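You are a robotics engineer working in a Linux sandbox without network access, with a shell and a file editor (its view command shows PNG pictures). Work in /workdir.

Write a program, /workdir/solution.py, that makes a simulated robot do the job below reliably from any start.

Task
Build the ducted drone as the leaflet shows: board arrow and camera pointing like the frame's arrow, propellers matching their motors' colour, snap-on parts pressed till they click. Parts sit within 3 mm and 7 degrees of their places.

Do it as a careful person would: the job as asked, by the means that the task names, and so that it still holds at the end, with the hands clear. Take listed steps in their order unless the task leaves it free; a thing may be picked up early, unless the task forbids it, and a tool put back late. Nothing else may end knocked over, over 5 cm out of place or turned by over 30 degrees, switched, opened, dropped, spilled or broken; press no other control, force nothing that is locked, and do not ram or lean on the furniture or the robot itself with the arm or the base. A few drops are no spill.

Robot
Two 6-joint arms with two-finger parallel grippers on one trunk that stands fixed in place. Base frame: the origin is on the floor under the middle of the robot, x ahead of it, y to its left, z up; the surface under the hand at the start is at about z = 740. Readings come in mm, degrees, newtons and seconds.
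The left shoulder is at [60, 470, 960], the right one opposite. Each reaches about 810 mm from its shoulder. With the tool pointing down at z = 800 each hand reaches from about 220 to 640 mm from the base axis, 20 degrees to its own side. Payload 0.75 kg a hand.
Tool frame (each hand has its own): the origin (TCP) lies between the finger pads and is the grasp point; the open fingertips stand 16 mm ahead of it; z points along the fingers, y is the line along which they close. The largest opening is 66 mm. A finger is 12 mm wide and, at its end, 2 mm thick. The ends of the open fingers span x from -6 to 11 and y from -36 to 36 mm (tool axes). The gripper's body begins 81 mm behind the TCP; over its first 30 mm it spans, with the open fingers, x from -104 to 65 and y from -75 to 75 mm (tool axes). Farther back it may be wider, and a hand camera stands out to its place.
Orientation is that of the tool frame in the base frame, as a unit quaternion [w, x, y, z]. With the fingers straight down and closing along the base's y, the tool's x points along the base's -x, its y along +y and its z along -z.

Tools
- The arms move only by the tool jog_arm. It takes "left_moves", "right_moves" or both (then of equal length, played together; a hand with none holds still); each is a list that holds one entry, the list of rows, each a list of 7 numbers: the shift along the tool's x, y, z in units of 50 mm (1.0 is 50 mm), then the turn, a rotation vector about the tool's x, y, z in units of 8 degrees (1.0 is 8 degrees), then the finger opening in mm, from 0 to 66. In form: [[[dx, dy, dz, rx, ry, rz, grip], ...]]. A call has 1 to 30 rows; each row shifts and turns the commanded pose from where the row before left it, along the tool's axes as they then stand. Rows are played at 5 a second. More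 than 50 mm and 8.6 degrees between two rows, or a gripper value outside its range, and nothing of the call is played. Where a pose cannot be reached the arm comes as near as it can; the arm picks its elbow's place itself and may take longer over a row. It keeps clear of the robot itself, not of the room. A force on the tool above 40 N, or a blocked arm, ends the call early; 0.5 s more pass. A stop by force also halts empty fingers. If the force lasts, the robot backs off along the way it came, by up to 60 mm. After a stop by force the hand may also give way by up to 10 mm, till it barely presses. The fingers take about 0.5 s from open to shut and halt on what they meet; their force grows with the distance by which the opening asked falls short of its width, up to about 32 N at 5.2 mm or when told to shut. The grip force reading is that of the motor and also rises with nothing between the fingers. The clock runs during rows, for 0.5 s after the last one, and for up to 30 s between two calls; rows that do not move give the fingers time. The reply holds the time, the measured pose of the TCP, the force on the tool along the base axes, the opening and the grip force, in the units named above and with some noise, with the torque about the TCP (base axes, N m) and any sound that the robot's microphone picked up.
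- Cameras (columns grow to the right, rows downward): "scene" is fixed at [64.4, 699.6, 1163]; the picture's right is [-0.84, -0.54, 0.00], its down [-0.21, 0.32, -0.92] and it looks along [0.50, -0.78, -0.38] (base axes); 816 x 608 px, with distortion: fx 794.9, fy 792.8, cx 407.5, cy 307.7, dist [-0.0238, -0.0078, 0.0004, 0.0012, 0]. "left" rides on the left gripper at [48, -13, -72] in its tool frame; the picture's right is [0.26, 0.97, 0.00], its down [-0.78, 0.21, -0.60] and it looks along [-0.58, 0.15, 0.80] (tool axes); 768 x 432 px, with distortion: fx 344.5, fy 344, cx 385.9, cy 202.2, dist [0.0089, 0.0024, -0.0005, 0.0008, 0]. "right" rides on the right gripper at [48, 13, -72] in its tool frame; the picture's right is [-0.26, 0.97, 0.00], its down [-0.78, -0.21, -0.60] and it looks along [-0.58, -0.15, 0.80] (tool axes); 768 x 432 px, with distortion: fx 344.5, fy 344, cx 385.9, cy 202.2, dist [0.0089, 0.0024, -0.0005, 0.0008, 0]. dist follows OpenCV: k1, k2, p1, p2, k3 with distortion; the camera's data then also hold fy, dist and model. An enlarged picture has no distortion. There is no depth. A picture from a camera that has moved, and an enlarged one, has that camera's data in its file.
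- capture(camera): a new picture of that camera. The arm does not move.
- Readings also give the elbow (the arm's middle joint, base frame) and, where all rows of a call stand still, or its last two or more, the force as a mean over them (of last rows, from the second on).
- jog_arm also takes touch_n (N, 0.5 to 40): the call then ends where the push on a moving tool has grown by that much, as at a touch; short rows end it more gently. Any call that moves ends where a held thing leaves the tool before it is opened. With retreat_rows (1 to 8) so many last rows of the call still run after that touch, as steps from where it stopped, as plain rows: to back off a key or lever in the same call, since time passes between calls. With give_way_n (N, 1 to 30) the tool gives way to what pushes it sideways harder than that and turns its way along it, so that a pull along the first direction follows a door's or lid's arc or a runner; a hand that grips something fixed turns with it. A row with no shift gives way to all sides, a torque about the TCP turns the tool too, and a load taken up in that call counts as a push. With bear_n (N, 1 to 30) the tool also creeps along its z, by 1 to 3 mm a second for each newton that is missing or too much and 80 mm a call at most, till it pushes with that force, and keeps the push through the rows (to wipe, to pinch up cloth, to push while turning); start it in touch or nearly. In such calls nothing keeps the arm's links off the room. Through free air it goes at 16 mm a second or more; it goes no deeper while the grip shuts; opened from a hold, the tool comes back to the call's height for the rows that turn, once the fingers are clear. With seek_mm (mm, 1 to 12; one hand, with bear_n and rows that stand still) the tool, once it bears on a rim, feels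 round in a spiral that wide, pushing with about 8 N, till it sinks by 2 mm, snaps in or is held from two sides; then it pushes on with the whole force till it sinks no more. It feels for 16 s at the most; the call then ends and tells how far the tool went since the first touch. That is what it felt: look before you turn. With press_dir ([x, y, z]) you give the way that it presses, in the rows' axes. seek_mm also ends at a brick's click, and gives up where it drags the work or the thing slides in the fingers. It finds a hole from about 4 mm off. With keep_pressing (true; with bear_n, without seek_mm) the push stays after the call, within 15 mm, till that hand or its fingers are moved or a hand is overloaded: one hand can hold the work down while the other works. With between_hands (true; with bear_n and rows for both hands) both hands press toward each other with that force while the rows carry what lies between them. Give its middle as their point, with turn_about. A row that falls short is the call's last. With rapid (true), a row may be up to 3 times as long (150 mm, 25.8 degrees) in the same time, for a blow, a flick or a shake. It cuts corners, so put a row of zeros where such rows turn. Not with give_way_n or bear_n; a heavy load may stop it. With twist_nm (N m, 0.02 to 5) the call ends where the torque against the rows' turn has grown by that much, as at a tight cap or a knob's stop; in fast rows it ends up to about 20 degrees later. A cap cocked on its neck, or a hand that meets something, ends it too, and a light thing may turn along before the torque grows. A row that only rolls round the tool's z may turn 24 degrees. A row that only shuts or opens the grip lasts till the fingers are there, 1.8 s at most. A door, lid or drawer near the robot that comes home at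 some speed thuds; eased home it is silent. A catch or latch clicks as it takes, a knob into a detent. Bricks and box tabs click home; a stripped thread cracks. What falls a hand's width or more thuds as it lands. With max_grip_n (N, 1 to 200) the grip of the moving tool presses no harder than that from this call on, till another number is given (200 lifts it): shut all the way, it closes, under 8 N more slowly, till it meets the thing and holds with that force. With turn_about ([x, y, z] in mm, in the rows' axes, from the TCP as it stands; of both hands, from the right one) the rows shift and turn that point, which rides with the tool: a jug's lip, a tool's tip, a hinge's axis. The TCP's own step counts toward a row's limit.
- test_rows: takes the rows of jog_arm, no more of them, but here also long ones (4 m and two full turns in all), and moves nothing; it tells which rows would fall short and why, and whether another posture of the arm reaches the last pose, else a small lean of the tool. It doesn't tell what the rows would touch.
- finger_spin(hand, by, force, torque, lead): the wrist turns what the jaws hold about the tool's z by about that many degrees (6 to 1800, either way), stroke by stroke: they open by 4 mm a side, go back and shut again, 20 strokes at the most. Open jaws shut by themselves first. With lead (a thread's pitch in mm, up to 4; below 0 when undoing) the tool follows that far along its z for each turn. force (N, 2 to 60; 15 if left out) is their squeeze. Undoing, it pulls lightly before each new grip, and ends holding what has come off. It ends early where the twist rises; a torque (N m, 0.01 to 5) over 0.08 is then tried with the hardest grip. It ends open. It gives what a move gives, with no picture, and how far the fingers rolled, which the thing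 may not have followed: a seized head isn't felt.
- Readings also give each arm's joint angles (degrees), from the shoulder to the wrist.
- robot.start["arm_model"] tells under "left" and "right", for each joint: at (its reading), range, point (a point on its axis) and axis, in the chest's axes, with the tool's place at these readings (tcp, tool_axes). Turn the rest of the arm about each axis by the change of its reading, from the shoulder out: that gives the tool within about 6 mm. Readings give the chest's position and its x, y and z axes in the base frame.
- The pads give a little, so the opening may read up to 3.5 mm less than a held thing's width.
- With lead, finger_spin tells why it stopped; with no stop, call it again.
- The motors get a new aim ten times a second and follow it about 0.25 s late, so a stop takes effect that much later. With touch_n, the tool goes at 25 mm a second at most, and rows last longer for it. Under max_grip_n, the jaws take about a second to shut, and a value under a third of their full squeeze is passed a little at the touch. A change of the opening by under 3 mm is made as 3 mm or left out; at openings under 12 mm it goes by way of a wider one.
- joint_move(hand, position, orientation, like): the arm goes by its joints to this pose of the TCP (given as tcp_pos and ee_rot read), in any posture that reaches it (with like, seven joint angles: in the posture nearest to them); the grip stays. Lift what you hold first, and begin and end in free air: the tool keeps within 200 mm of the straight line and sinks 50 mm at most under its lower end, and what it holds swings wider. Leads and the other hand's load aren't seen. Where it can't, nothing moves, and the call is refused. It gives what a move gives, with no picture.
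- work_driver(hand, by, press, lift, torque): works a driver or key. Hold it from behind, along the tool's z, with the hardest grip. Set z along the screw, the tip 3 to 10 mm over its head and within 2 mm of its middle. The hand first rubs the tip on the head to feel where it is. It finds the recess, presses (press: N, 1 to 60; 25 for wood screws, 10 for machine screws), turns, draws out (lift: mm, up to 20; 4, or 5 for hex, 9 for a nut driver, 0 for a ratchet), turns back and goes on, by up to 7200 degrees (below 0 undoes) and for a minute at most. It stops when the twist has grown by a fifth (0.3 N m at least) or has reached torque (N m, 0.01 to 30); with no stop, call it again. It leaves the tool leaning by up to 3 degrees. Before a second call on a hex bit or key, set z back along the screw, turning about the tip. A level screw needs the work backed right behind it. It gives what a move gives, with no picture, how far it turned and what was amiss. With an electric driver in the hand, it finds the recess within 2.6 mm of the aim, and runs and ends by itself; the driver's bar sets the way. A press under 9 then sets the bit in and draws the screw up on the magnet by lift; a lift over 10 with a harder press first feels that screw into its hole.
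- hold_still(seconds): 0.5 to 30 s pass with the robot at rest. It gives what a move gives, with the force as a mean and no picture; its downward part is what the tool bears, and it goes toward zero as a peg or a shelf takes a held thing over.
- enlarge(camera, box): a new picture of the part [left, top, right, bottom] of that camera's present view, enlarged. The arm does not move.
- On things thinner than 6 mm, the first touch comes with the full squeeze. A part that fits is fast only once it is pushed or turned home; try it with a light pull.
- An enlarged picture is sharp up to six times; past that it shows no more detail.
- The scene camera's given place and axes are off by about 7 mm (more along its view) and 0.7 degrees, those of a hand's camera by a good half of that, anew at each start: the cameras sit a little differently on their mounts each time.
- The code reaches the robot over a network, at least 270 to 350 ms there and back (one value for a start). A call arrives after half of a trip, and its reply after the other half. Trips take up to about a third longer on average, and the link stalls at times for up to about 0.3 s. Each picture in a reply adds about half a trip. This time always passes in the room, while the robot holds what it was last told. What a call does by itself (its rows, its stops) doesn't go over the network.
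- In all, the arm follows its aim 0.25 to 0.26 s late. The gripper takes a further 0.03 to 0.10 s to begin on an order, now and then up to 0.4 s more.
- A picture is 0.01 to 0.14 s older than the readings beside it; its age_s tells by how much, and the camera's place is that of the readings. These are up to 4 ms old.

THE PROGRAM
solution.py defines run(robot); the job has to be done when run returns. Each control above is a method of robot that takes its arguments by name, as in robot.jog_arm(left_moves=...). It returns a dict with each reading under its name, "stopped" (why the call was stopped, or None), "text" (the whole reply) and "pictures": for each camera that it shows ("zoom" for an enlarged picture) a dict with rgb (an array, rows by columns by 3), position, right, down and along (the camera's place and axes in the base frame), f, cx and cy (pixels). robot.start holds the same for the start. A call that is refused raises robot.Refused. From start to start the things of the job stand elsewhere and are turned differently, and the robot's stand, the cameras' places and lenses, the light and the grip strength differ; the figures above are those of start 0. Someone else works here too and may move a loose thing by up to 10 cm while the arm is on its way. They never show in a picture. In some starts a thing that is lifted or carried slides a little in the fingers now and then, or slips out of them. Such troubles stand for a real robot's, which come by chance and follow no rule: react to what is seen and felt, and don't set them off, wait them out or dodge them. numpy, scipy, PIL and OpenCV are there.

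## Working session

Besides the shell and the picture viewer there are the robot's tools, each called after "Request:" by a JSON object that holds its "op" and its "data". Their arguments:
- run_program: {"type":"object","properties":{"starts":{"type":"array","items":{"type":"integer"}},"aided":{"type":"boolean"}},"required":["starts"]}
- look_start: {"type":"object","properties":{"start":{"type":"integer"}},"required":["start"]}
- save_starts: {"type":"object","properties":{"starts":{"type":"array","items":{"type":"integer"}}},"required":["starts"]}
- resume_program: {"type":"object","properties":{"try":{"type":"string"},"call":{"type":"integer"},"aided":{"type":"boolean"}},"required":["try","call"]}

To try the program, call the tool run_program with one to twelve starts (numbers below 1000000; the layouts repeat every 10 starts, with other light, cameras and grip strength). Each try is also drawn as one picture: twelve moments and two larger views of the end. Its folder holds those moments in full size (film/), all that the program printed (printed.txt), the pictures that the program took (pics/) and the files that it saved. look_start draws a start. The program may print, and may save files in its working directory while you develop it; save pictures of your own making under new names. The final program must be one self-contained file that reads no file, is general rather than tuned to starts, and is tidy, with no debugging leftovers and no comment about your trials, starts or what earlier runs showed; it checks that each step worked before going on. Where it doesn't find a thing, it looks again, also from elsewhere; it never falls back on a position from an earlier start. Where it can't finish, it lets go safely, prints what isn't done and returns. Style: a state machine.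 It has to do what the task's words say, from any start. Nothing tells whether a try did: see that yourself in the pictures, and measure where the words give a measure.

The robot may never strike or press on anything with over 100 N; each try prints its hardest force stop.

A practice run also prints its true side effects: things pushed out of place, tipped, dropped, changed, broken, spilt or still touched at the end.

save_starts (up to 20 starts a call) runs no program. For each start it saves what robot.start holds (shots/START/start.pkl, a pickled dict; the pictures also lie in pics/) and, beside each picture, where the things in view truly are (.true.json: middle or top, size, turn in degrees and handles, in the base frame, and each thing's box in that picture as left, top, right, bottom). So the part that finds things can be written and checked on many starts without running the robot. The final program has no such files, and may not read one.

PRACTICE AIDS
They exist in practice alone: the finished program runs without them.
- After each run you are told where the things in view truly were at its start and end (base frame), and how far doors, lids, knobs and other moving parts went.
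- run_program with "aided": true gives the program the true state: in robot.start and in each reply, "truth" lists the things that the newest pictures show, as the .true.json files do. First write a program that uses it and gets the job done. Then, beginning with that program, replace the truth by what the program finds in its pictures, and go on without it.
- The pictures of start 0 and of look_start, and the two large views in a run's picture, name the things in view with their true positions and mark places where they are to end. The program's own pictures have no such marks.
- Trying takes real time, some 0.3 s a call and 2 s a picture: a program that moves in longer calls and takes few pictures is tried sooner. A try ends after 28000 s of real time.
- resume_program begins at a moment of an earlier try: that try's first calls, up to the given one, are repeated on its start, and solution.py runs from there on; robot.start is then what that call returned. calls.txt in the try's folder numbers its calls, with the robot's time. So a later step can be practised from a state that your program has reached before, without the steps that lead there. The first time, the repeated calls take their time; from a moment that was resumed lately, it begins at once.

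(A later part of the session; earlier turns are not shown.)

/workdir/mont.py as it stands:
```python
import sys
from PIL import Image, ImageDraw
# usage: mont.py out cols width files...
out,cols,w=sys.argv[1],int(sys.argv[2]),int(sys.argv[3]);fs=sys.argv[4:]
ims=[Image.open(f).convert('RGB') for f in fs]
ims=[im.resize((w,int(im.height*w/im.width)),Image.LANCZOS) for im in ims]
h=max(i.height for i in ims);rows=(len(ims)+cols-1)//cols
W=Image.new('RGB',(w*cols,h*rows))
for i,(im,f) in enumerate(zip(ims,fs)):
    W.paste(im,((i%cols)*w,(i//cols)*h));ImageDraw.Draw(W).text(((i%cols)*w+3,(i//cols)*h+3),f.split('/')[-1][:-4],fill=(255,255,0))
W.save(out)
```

View /tmp/a.png

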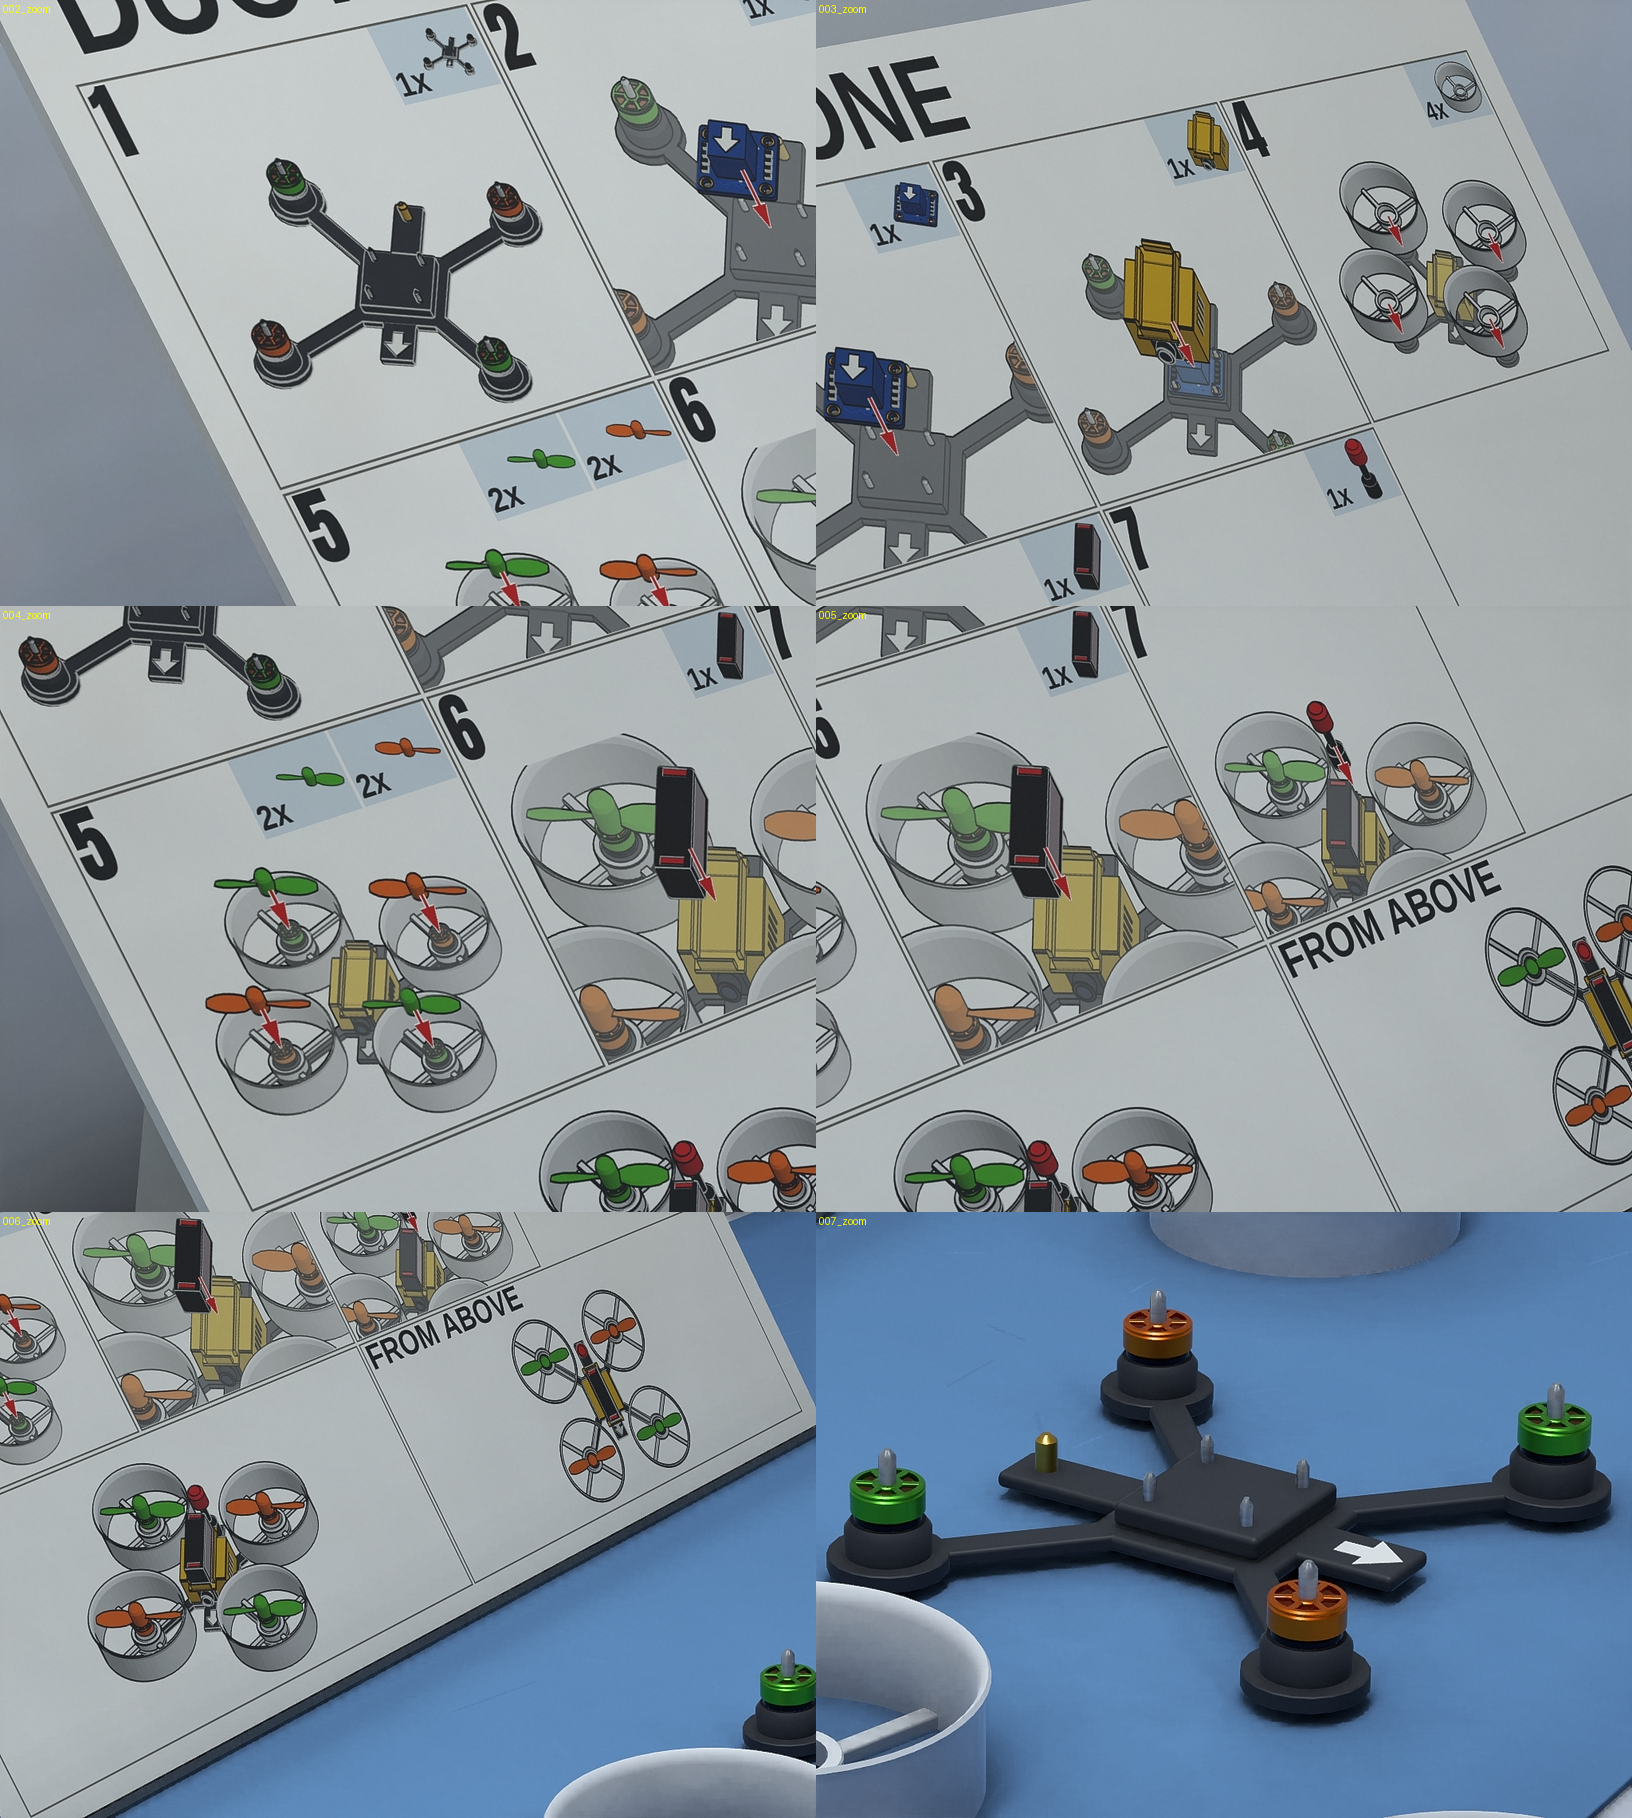

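View /tmp/b.png

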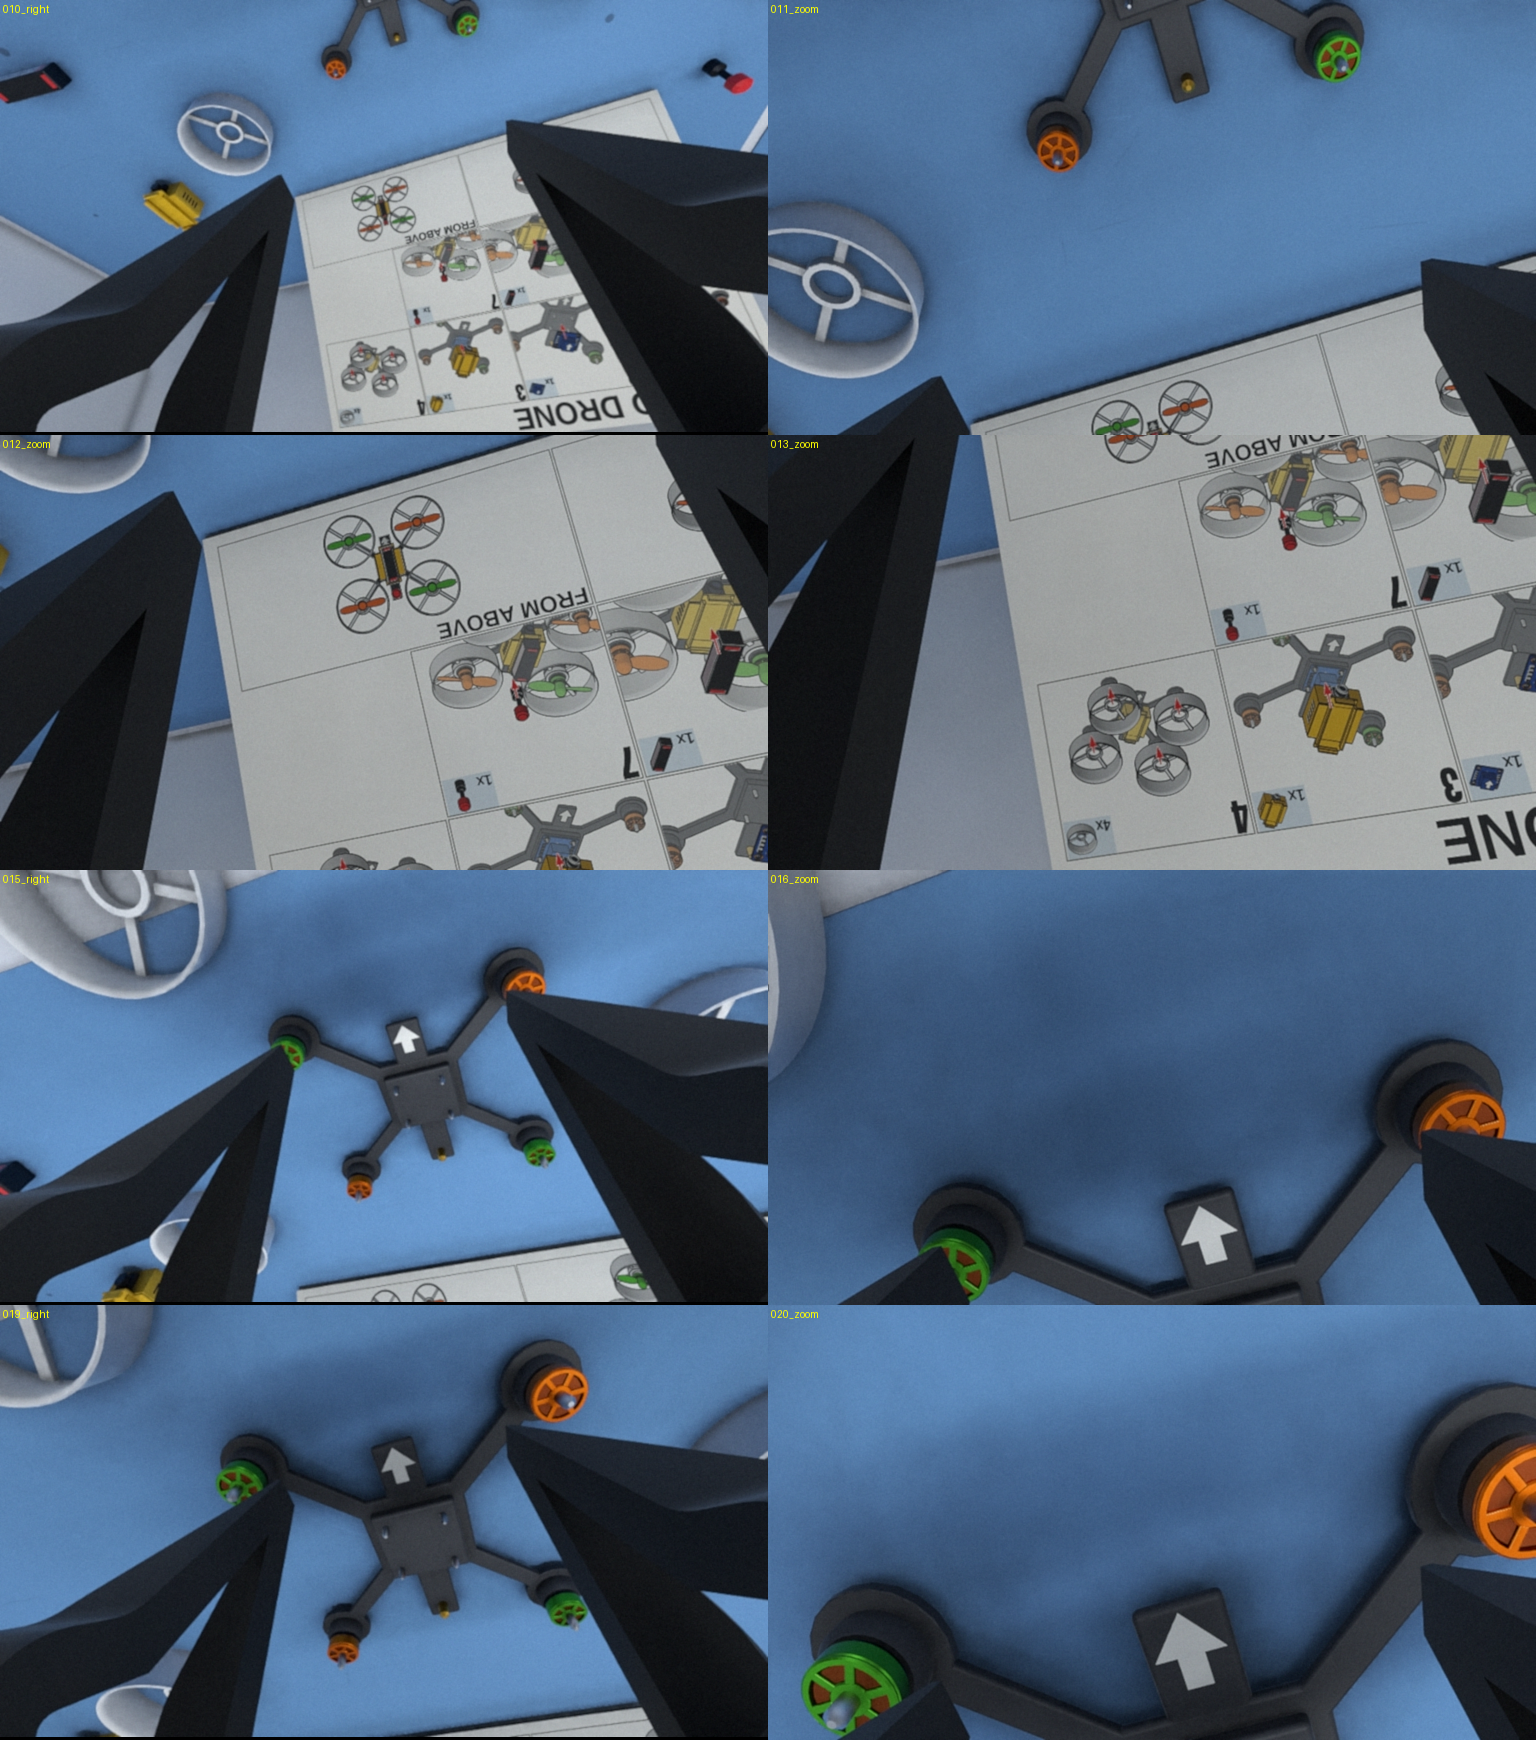

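```bash
cd /workdir; P=runs/002_start0/pics; python3 mont.py /tmp/b.png 2 768 $P/02[3-9]*.png $P/03*.png $P/04*png
```

```text
(no output)
```

View /tmp/b.png

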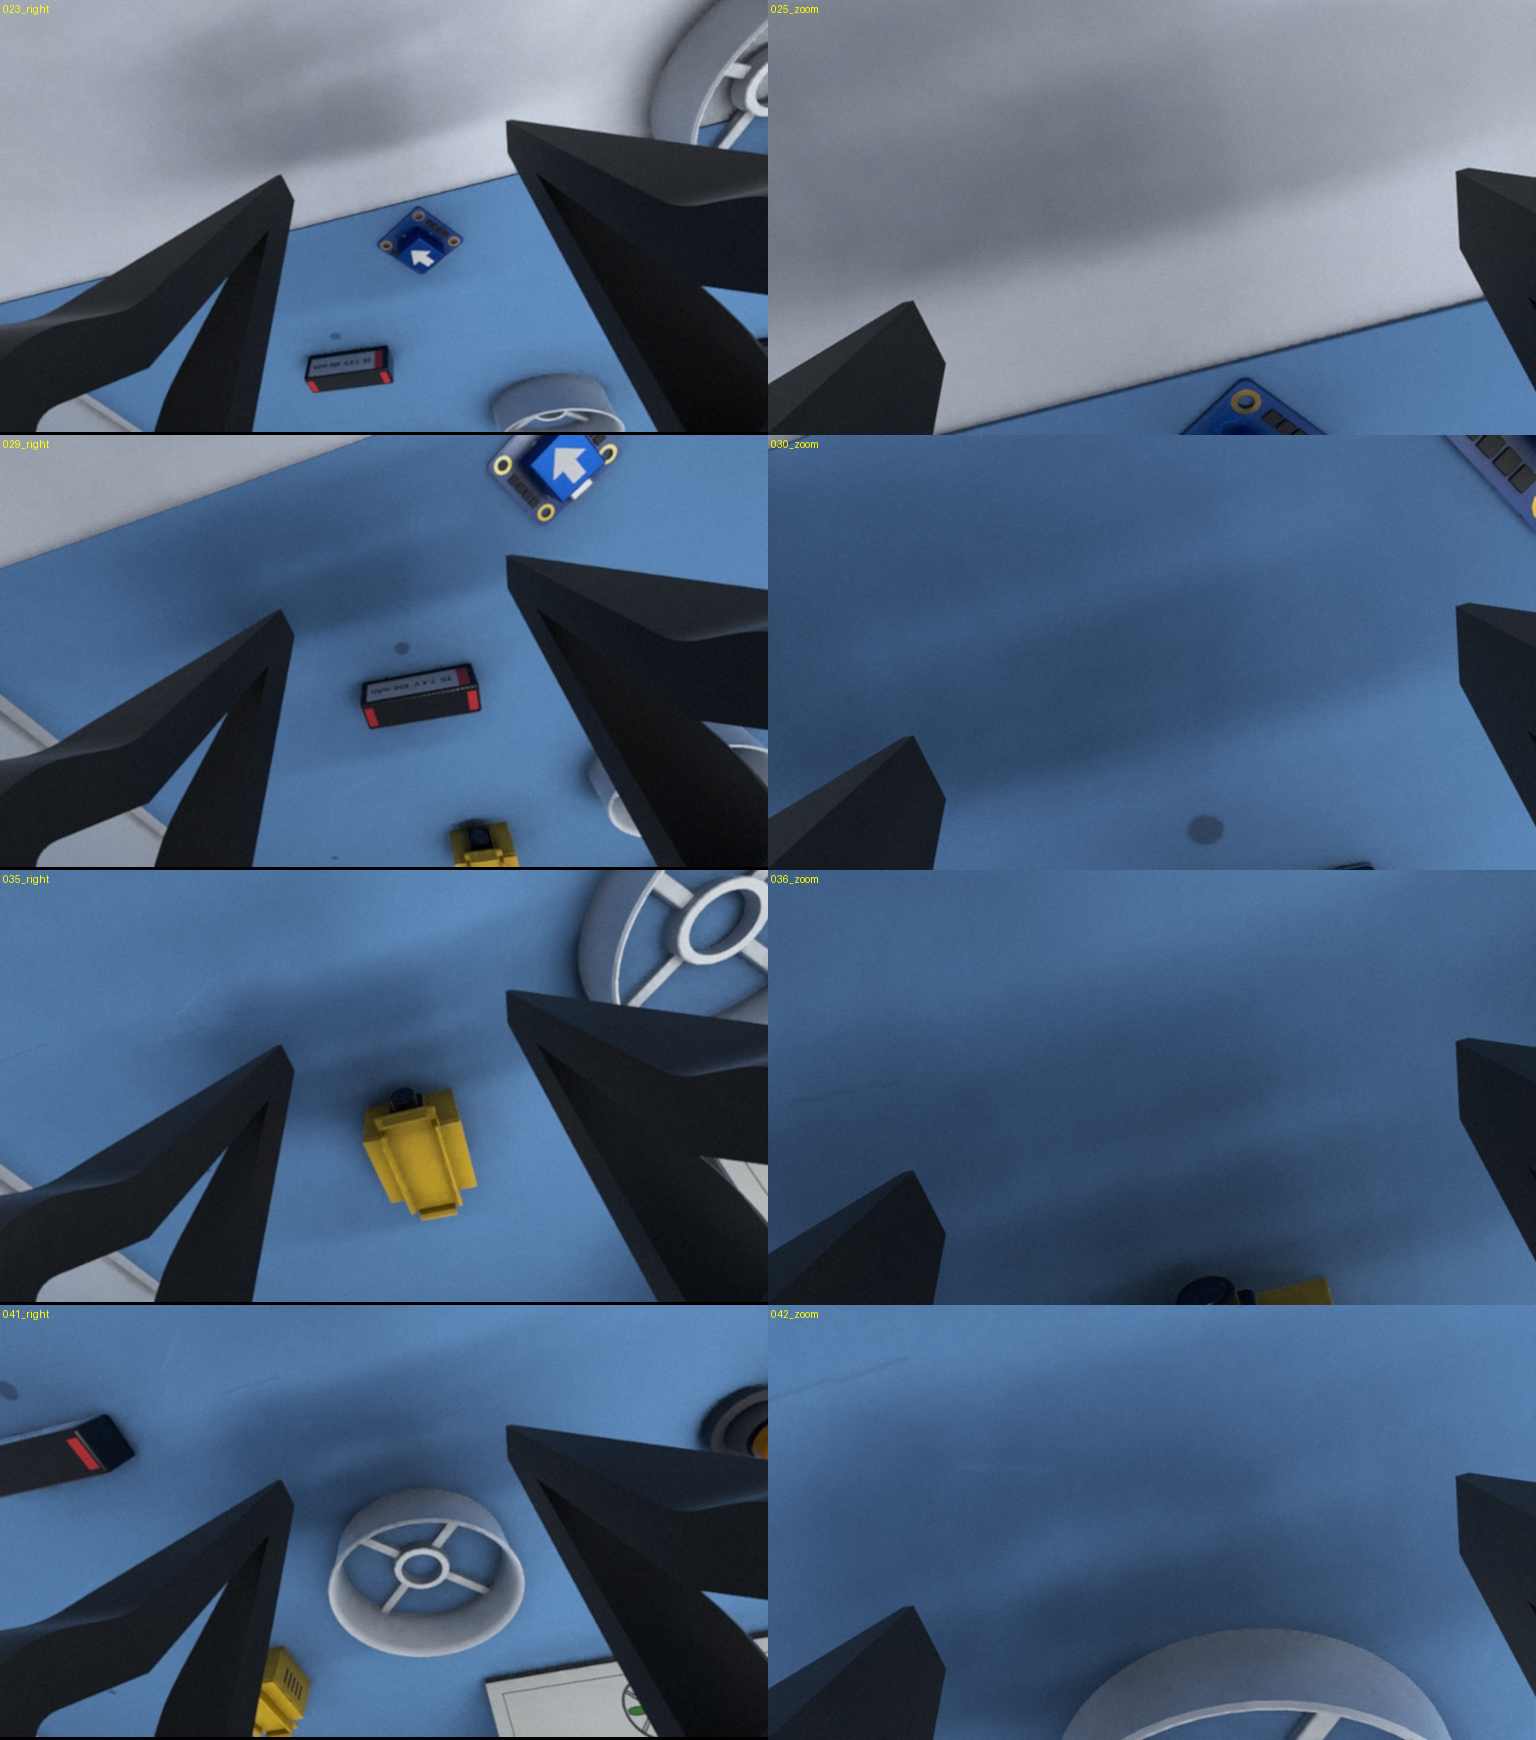

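```bash
mkdir -p /workdir/dev; cd /workdir; cat > dev/kin0.py <<'E'
import numpy as np, pickle
from scipy.spatial.transform import Rotation as Rot
def q2R(q): return Rot.from_quat([q[1],q[2],q[3],q[0]]).as_matrix()
def expm(v): return Rot.from_rotvec(v).as_matrix()
def logm(R): return Rot.from_matrix(R).as_rotvec()
DOWN=np.diag([-1.,1,-1])
def Rz(a): return Rot.from_euler('z',a,degrees=True).as_matrix()
def Ry(a): return Rot.from_euler('y',a,degrees=True).as_matrix()
def Rx(a): return Rot.from_euler('x',a,degrees=True).as_matrix()
IDX=[0,1,3,4,5,6]
class Kin:
    def __init__(s,start,h):
        m=start['arm_model'][h];c=np.array([0,0,960.])
        s.q0=np.radians(np.array(m['at'])[IDX]);s.P=np.array(m['point'])[IDX]+c;s.A=np.array(m['axis'])[IDX]
        s.A/=np.linalg.norm(s.A,axis=1)[:,None]
        s.p0=np.array(m['tcp'])+c;u,_,v=np.linalg.svd(np.array(m['tool_axes']).T);s.R0=u@v
    def fk(s,q):
        R=np.eye(3);t=np.zeros(3);A=[];P=[]
        for a,p,d in zip(s.A,s.P,q-s.q0):
            A.append(R@a);P.append(R@p+t);E=expm(a*d);t=t+R@(p-E@p);R=R@E
        p=R@s.p0+t;A=np.array(A)
        return p,R@s.R0,np.vstack([np.cross(A,p-np.array(P)).T,A.T])
    def ik(s,p,R,q):
        q=q.copy()
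        for _ in range(60):
            pc,Rc,J=s.fk(q);e=np.r_[p-pc,logm(R@Rc.T)*200];J[3:]*=200
            if np.linalg.norm(e)<1e-4:break
            d=np.linalg.solve(J.T@J+np.eye(6)*1,J.T@e);q+=d*min(1,.3/np.abs(d).max())
        return q
class Arm:
    def __init__(s,robot,h,log):
        s.r=robot;s.h=h;s.k=Kin(robot.start,h);s.log=log;s.g=66
        s.p=np.array(robot.start[h+'_tcp_pos']);s.R=q2R(robot.start[h+'_ee_rot']);s.q=s.k.q0.copy()
    def sync(s,p,R):
        x,y,z,w=Rot.from_matrix(R).as_quat()
        o=s.r.joint_move(hand=s.h,position=[float(v) for v in p],orientation=[float(v) for v in (w,x,y,z)])
        s.p=np.array(p,float);s.R=R;s.q=s.k.ik(s.p,R,np.radians(np.array(o[s.h+'_joint angles'])[IDX]));s.note(o,'sync');return o
    def note(s,o,tag):
        s.log.append(dict(h=s.h,tag=tag,p=s.p.copy(),R=s.R.copy(),q=s.q.copy(),o={k:v for k,v in o.items() if k!='pictures'}))
    def rows(s,p,R,step=30):
        p=np.array(p,float);rv=logm(s.R.T@R)
        n=int(max(1,np.ceil(np.linalg.norm(p-s.p)/step),np.ceil(np.degrees(np.linalg.norm(rv))/8)))
        rows=[];Rc=s.R
        for i in range(n):
            rows.append([float(v) for v in [*(Rc.T@(p-s.p)/n/50),*(np.degrees(rv)/n/8),s.g]]);Rc=Rc@expm(rv/n)
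        s.p=p;s.R=R;s.q=s.k.ik(p,R,s.q)
        return rows
    def play(s,rows,tag='',wait=0,**k):
        o=s.r.jog_arm(**{s.h+'_moves':[rows+[[0,0,0,0,0,0,s.g]]*wait]},**k);s.note(o,tag)
        if o['stopped'] or 'reach' in o['text']: print(tag,o['text'])
        return o
    def go(s,p,R,g=None,step=30,tag='',wait=0,**k):
        if g is not None: s.g=g
        return s.play(s.rows(p,R,step),tag,wait,**k)
    def goq(s,q,tag='',wait=0,**k):
        p,R,_=s.k.fk(q);return s.go(p,R,tag=tag,wait=wait,**k)
E
cat dev/kin0.py - > solution.py <<'E'
def run(robot):
    log=[]
    for h,sg in (('right',1),('left',-1)):
        A=Arm(robot,h,log)
        o=A.sync([350,-250*sg,900],DOWN); print(o['text'])
        for n,(p,R) in enumerate((([430,-130*sg,850],DOWN),([350,-380*sg,850],DOWN),([520,-100*sg,850],Rz(30*sg)@Ry(-25)@DOWN))):
            if h=='left' and n>0: break
            A.go(p,R,tag='go'); 
            A.note(robot.hold_still(seconds=1),'hold');A.note(robot.hold_still(seconds=3),'hold')
            q=A.q.copy()
            st=np.radians([.15,.15,.15,.3,.3,.3])
            for k in list(range(1,11))+list(range(9,-11,-1))+list(range(-9,1)):
                A.goq(q+k*st,tag=f'stair{n}',wait=2)
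        A.go([300,-300*sg,950],DOWN)
    pickle.dump((log,{k:v for k,v in robot.start.items() if k!='pictures'}),open('log.pkl','wb'))
E
```

```text
(no output)
```

Request:
{"op": "run_program", "data": {"starts": [0,1]}}

```text
start 0: the program ran to its end; ended at 268 s after 176 calls; force stops 0; side effects: none; picture: runs/003_start0/film.png
truly, at the start (base frame, mm): ducted drone frame middle [528.0, -92.0, 756.0], turned -90.0 degrees; flight board middle [426.0, -342.0, 746.0], turned -57.0 degrees; propeller duct middle [377.0, 72.0, 753.0], turned -97.0 degrees; propeller duct middle [385.0, -189.0, 753.0], turned -73.0 degrees; propeller duct middle [618.0, -285.0, 753.0], turned -90.0 degrees; propeller duct middle [545.0, 60.0, 753.0], turned -61.0 degrees; push-on propeller middle [428.0, 254.0, 748.0], turned -90.0 degrees; push-on propeller middle [579.0, 239.0, 748.0], turned -93.0 degrees; push-on propeller middle [636.0, 209.0, 748.0], turned -112.0 degrees; push-on propeller middle [521.0, 200.0, 748.0], turned -127.0 degrees; camera canopy middle [683.0, -406.0, 754.0], turned -90.0 degrees; clip-in battery middle [515.0, -414.0, 749.0], turned -4.0 degrees; video antenna middle [708.0, 199.0, 762.0], turned -86.0 degrees; thumb nut middle [450.0, 337.0, 746.0], turned -90.0 degrees; thumb nut middle [508.0, 337.0, 746.0], turned -90.0 degrees; spacer middle [450.0, 387.0, 752.0], turned -90.0 degrees
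truly, at the end (base frame, mm): ducted drone frame middle [528.0, -92.0, 756.0], turned -90.0 degrees; flight board middle [426.0, -342.0, 746.0], turned -57.0 degrees; propeller duct middle [377.0, 72.0, 753.0], turned -97.0 degrees; propeller duct middle [385.0, -189.0, 753.0], turned -73.0 degrees; propeller duct middle [618.0, -285.0, 753.0], turned -90.0 degrees; propeller duct middle [545.0, 60.0, 753.0], turned -61.0 degrees; push-on propeller middle [428.0, 254.0, 748.0], turned -90.0 degrees; push-on propeller middle [579.0, 239.0, 748.0], turned -93.0 degrees; push-on propeller middle [636.0, 209.0, 748.0], turned -112.0 degrees; push-on propeller middle [521.0, 200.0, 748.0], turned -127.0 degrees; camera canopy middle [683.0, -406.0, 754.0], turned -90.0 degrees; clip-in battery middle [515.0, -414.0, 749.0], turned -4.0 degrees; video antenna middle [708.0, 199.0, 762.0], turned -86.0 degrees; thumb nut middle [450.0, 337.0, 746.0], turned -90.0 degrees; spacer middle [450.0, 387.0, 752.0], turned -90.0 degrees; thumb nut middle [508.0, 337.0, 746.0], turned -90.0 degrees
t: 1.8
left_tcp_pos: [379.6, 174.2, 979.3]
left_ee_rot: [-0.004, 0.002, 1.0, 0.006]
left_force: [-2.3, 2.1, -1.3]
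left_moment: [-0.23, -0.06, 0.03]
left_grip_width: 65.9
left_grasp_force: 0.1
left_joint angles: [42.9, 16.7, 0.0, 83.2, -0.2, 81.1, 42.7]
left_elbow: [165.1, 373.1, 1230.1]
right_tcp_pos: [348.3, -250.6, 890.7]
right_ee_rot: [-0.012, -0.001, 1.0, -0.011]
right_force: [9.6, 7.7, -2.8]
right_moment: [-0.1, 0.29, -0.04]
right_grip_width: 65.9
right_grasp_force: 0.0
right_joint angles: [37.3, 10.2, 0.0, 110.9, 0.0, 60.8, 37.2]
right_elbow: [149.0, -402.1, 1245.1]
chest position: [-0.1, 0.1, 960.0]
chest axes: [[1.0, 0.0, 0.0], [0.0, 1.0, 0.0], [0.0, 0.0, 1.0]]
t: 201.2
left_tcp_pos: [347.5, 250.0, 891.2]
left_ee_rot: [-0.009, 0.001, 1.0, 0.01]
left_force: [9.3, -7.0, -2.7]
left_moment: [0.06, 0.19, 0.06]
left_grip_width: 65.9
left_grasp_force: 0.0
left_joint angles: [37.5, 9.9, 0.0, 111.1, -0.2, 60.5, 37.5]
left_elbow: [147.0, 403.2, 1245.1]
right_tcp_pos: [297.1, -299.4, 945.7]
right_ee_rot: [-0.007, -0.005, 1.0, -0.007]
right_force: [7.2, 5.7, -2.2]
right_moment: [0.07, -0.29, 0.1]
right_grip_width: 65.9
right_grasp_force: 0.1
right_joint angles: [35.8, -7.3, 0.0, 120.8, -0.2, 67.6, 35.4]
right_elbow: [77.0, -458.1, 1264.9]
chest position: [-0.1, 0.1, 960.0]
chest axes: [[1.0, 0.0, 0.0], [0.0, 1.0, 0.0], [0.0, 0.0, 1.0]]

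start 1: the program ran to its end; ended at 283 s after 176 calls; force stops 0; side effects: none; picture: runs/003_start1/film.png
truly, at the start (base frame, mm): ducted drone frame middle [569.0, -67.0, 756.0], turned -87.0 degrees; flight board middle [467.0, -438.0, 746.0], turned -65.0 degrees; propeller duct middle [441.0, 78.0, 753.0], turned -105.0 degrees; propeller duct middle [453.0, -256.0, 753.0], turned -80.0 degrees; propeller duct middle [599.0, -266.0, 753.0], turned -89.0 degrees; propeller duct middle [566.0, 97.0, 753.0], turned -68.0 degrees; push-on propeller middle [455.0, 263.0, 748.0], turned -86.0 degrees; push-on propeller middle [580.0, 255.0, 748.0], turned -115.0 degrees; push-on propeller middle [660.0, 179.0, 748.0], turned -108.0 degrees; push-on propeller middle [421.0, 207.0, 748.0], turned -87.0 degrees; camera canopy middle [583.0, -395.0, 754.0], turned -110.0 degrees; clip-in battery middle [502.0, -362.0, 749.0], turned 16.0 degrees; video antenna middle [722.0, 244.0, 762.0], turned -120.0 degrees; thumb nut middle [450.0, 337.0, 746.0], turned -90.0 degrees; spacer middle [450.0, 387.0, 752.0], turned -90.0 degrees; thumb nut middle [508.0, 337.0, 746.0], turned -90.0 degrees
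truly, at the end (base frame, mm): ducted drone frame middle [569.0, -67.0, 756.0], turned -87.0 degrees; flight board middle [467.0, -438.0, 746.0], turned -65.0 degrees; propeller duct middle [441.0, 78.0, 753.0], turned -105.0 degrees; propeller duct middle [453.0, -256.0, 753.0], turned -80.0 degrees; propeller duct middle [599.0, -266.0, 753.0], turned -89.0 degrees; propeller duct middle [566.0, 97.0, 753.0], turned -68.0 degrees; push-on propeller middle [455.0, 263.0, 748.0], turned -86.0 degrees; push-on propeller middle [580.0, 255.0, 748.0], turned -115.0 degrees; push-on propeller middle [660.0, 179.0, 748.0], turned -108.0 degrees; push-on propeller middle [421.0, 207.0, 748.0], turned -87.0 degrees; camera canopy middle [583.0, -395.0, 754.0], turned -110.0 degrees; clip-in battery middle [502.0, -362.0, 749.0], turned 16.0 degrees; video antenna middle [722.0, 244.0, 762.0], turned -120.0 degrees; thumb nut middle [450.0, 337.0, 746.0], turned -90.0 degrees; spacer middle [450.0, 387.0, 752.0], turned -90.0 degrees; thumb nut middle [508.0, 337.0, 746.0], turned -90.0 degrees
t: 1.7
left_tcp_pos: [317.8, 154.8, 1049.9]
left_ee_rot: [-0.004, 0.002, 1.0, 0.006]
left_force: [2.6, -2.3, 2.0]
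left_moment: [0.03, 0.13, -0.04]
left_grip_width: 66.1
left_grasp_force: 0.1
left_joint angles: [50.7, 9.9, 0.0, 79.3, 0.0, 91.7, 50.5]
left_elbow: [129.9, 384.9, 1245.0]
right_tcp_pos: [347.9, -251.5, 891.3]
right_ee_rot: [-0.012, -0.001, 1.0, -0.009]
right_force: [9.0, 7.5, -2.1]
right_moment: [-0.28, 0.2, 0.03]
right_grip_width: 66.1
right_grasp_force: 0.1
right_joint angles: [37.2, 9.9, 0.0, 111.0, 0.0, 60.8, 37.0]
right_elbow: [148.1, -402.8, 1245.0]
chest position: [-0.1, -0.1, 960.0]
chest axes: [[1.0, 0.0, 0.0], [0.0, 1.0, 0.0], [0.0, 0.0, 1.0]]
t: 212.1
left_tcp_pos: [348.4, 250.3, 892.2]
left_ee_rot: [-0.01, 0.0, 1.0, 0.009]
left_force: [8.4, -7.3, -0.6]
left_moment: [0.17, 0.23, 0.05]
left_grip_width: 66.1
left_grasp_force: 0.1
left_joint angles: [37.3, 9.8, 0.0, 110.9, 0.0, 60.8, 37.3]
left_elbow: [146.9, 403.0, 1245.0]
right_tcp_pos: [299.5, -299.2, 944.3]
right_ee_rot: [-0.004, -0.005, 1.0, -0.008]
right_force: [7.6, 5.9, -2.0]
right_moment: [0.09, -0.32, 0.02]
right_grip_width: 66.1
right_grasp_force: 0.1
right_joint angles: [35.8, -6.9, 0.0, 120.7, -0.4, 67.2, 35.4]
right_elbow: [78.8, -457.1, 1265.0]
chest position: [-0.1, -0.1, 960.0]
chest axes: [[1.0, 0.0, 0.0], [0.0, 1.0, 0.0], [0.0, 0.0, 1.0]]
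```

```bash
cd /workdir; ls runs runs/*start1
```

```text
runs:
002_start0
003_start0
003_start1

runs/003_start1:
calls.txt
film
film.png
log.pkl
pics
printed.txt
solution.py
```

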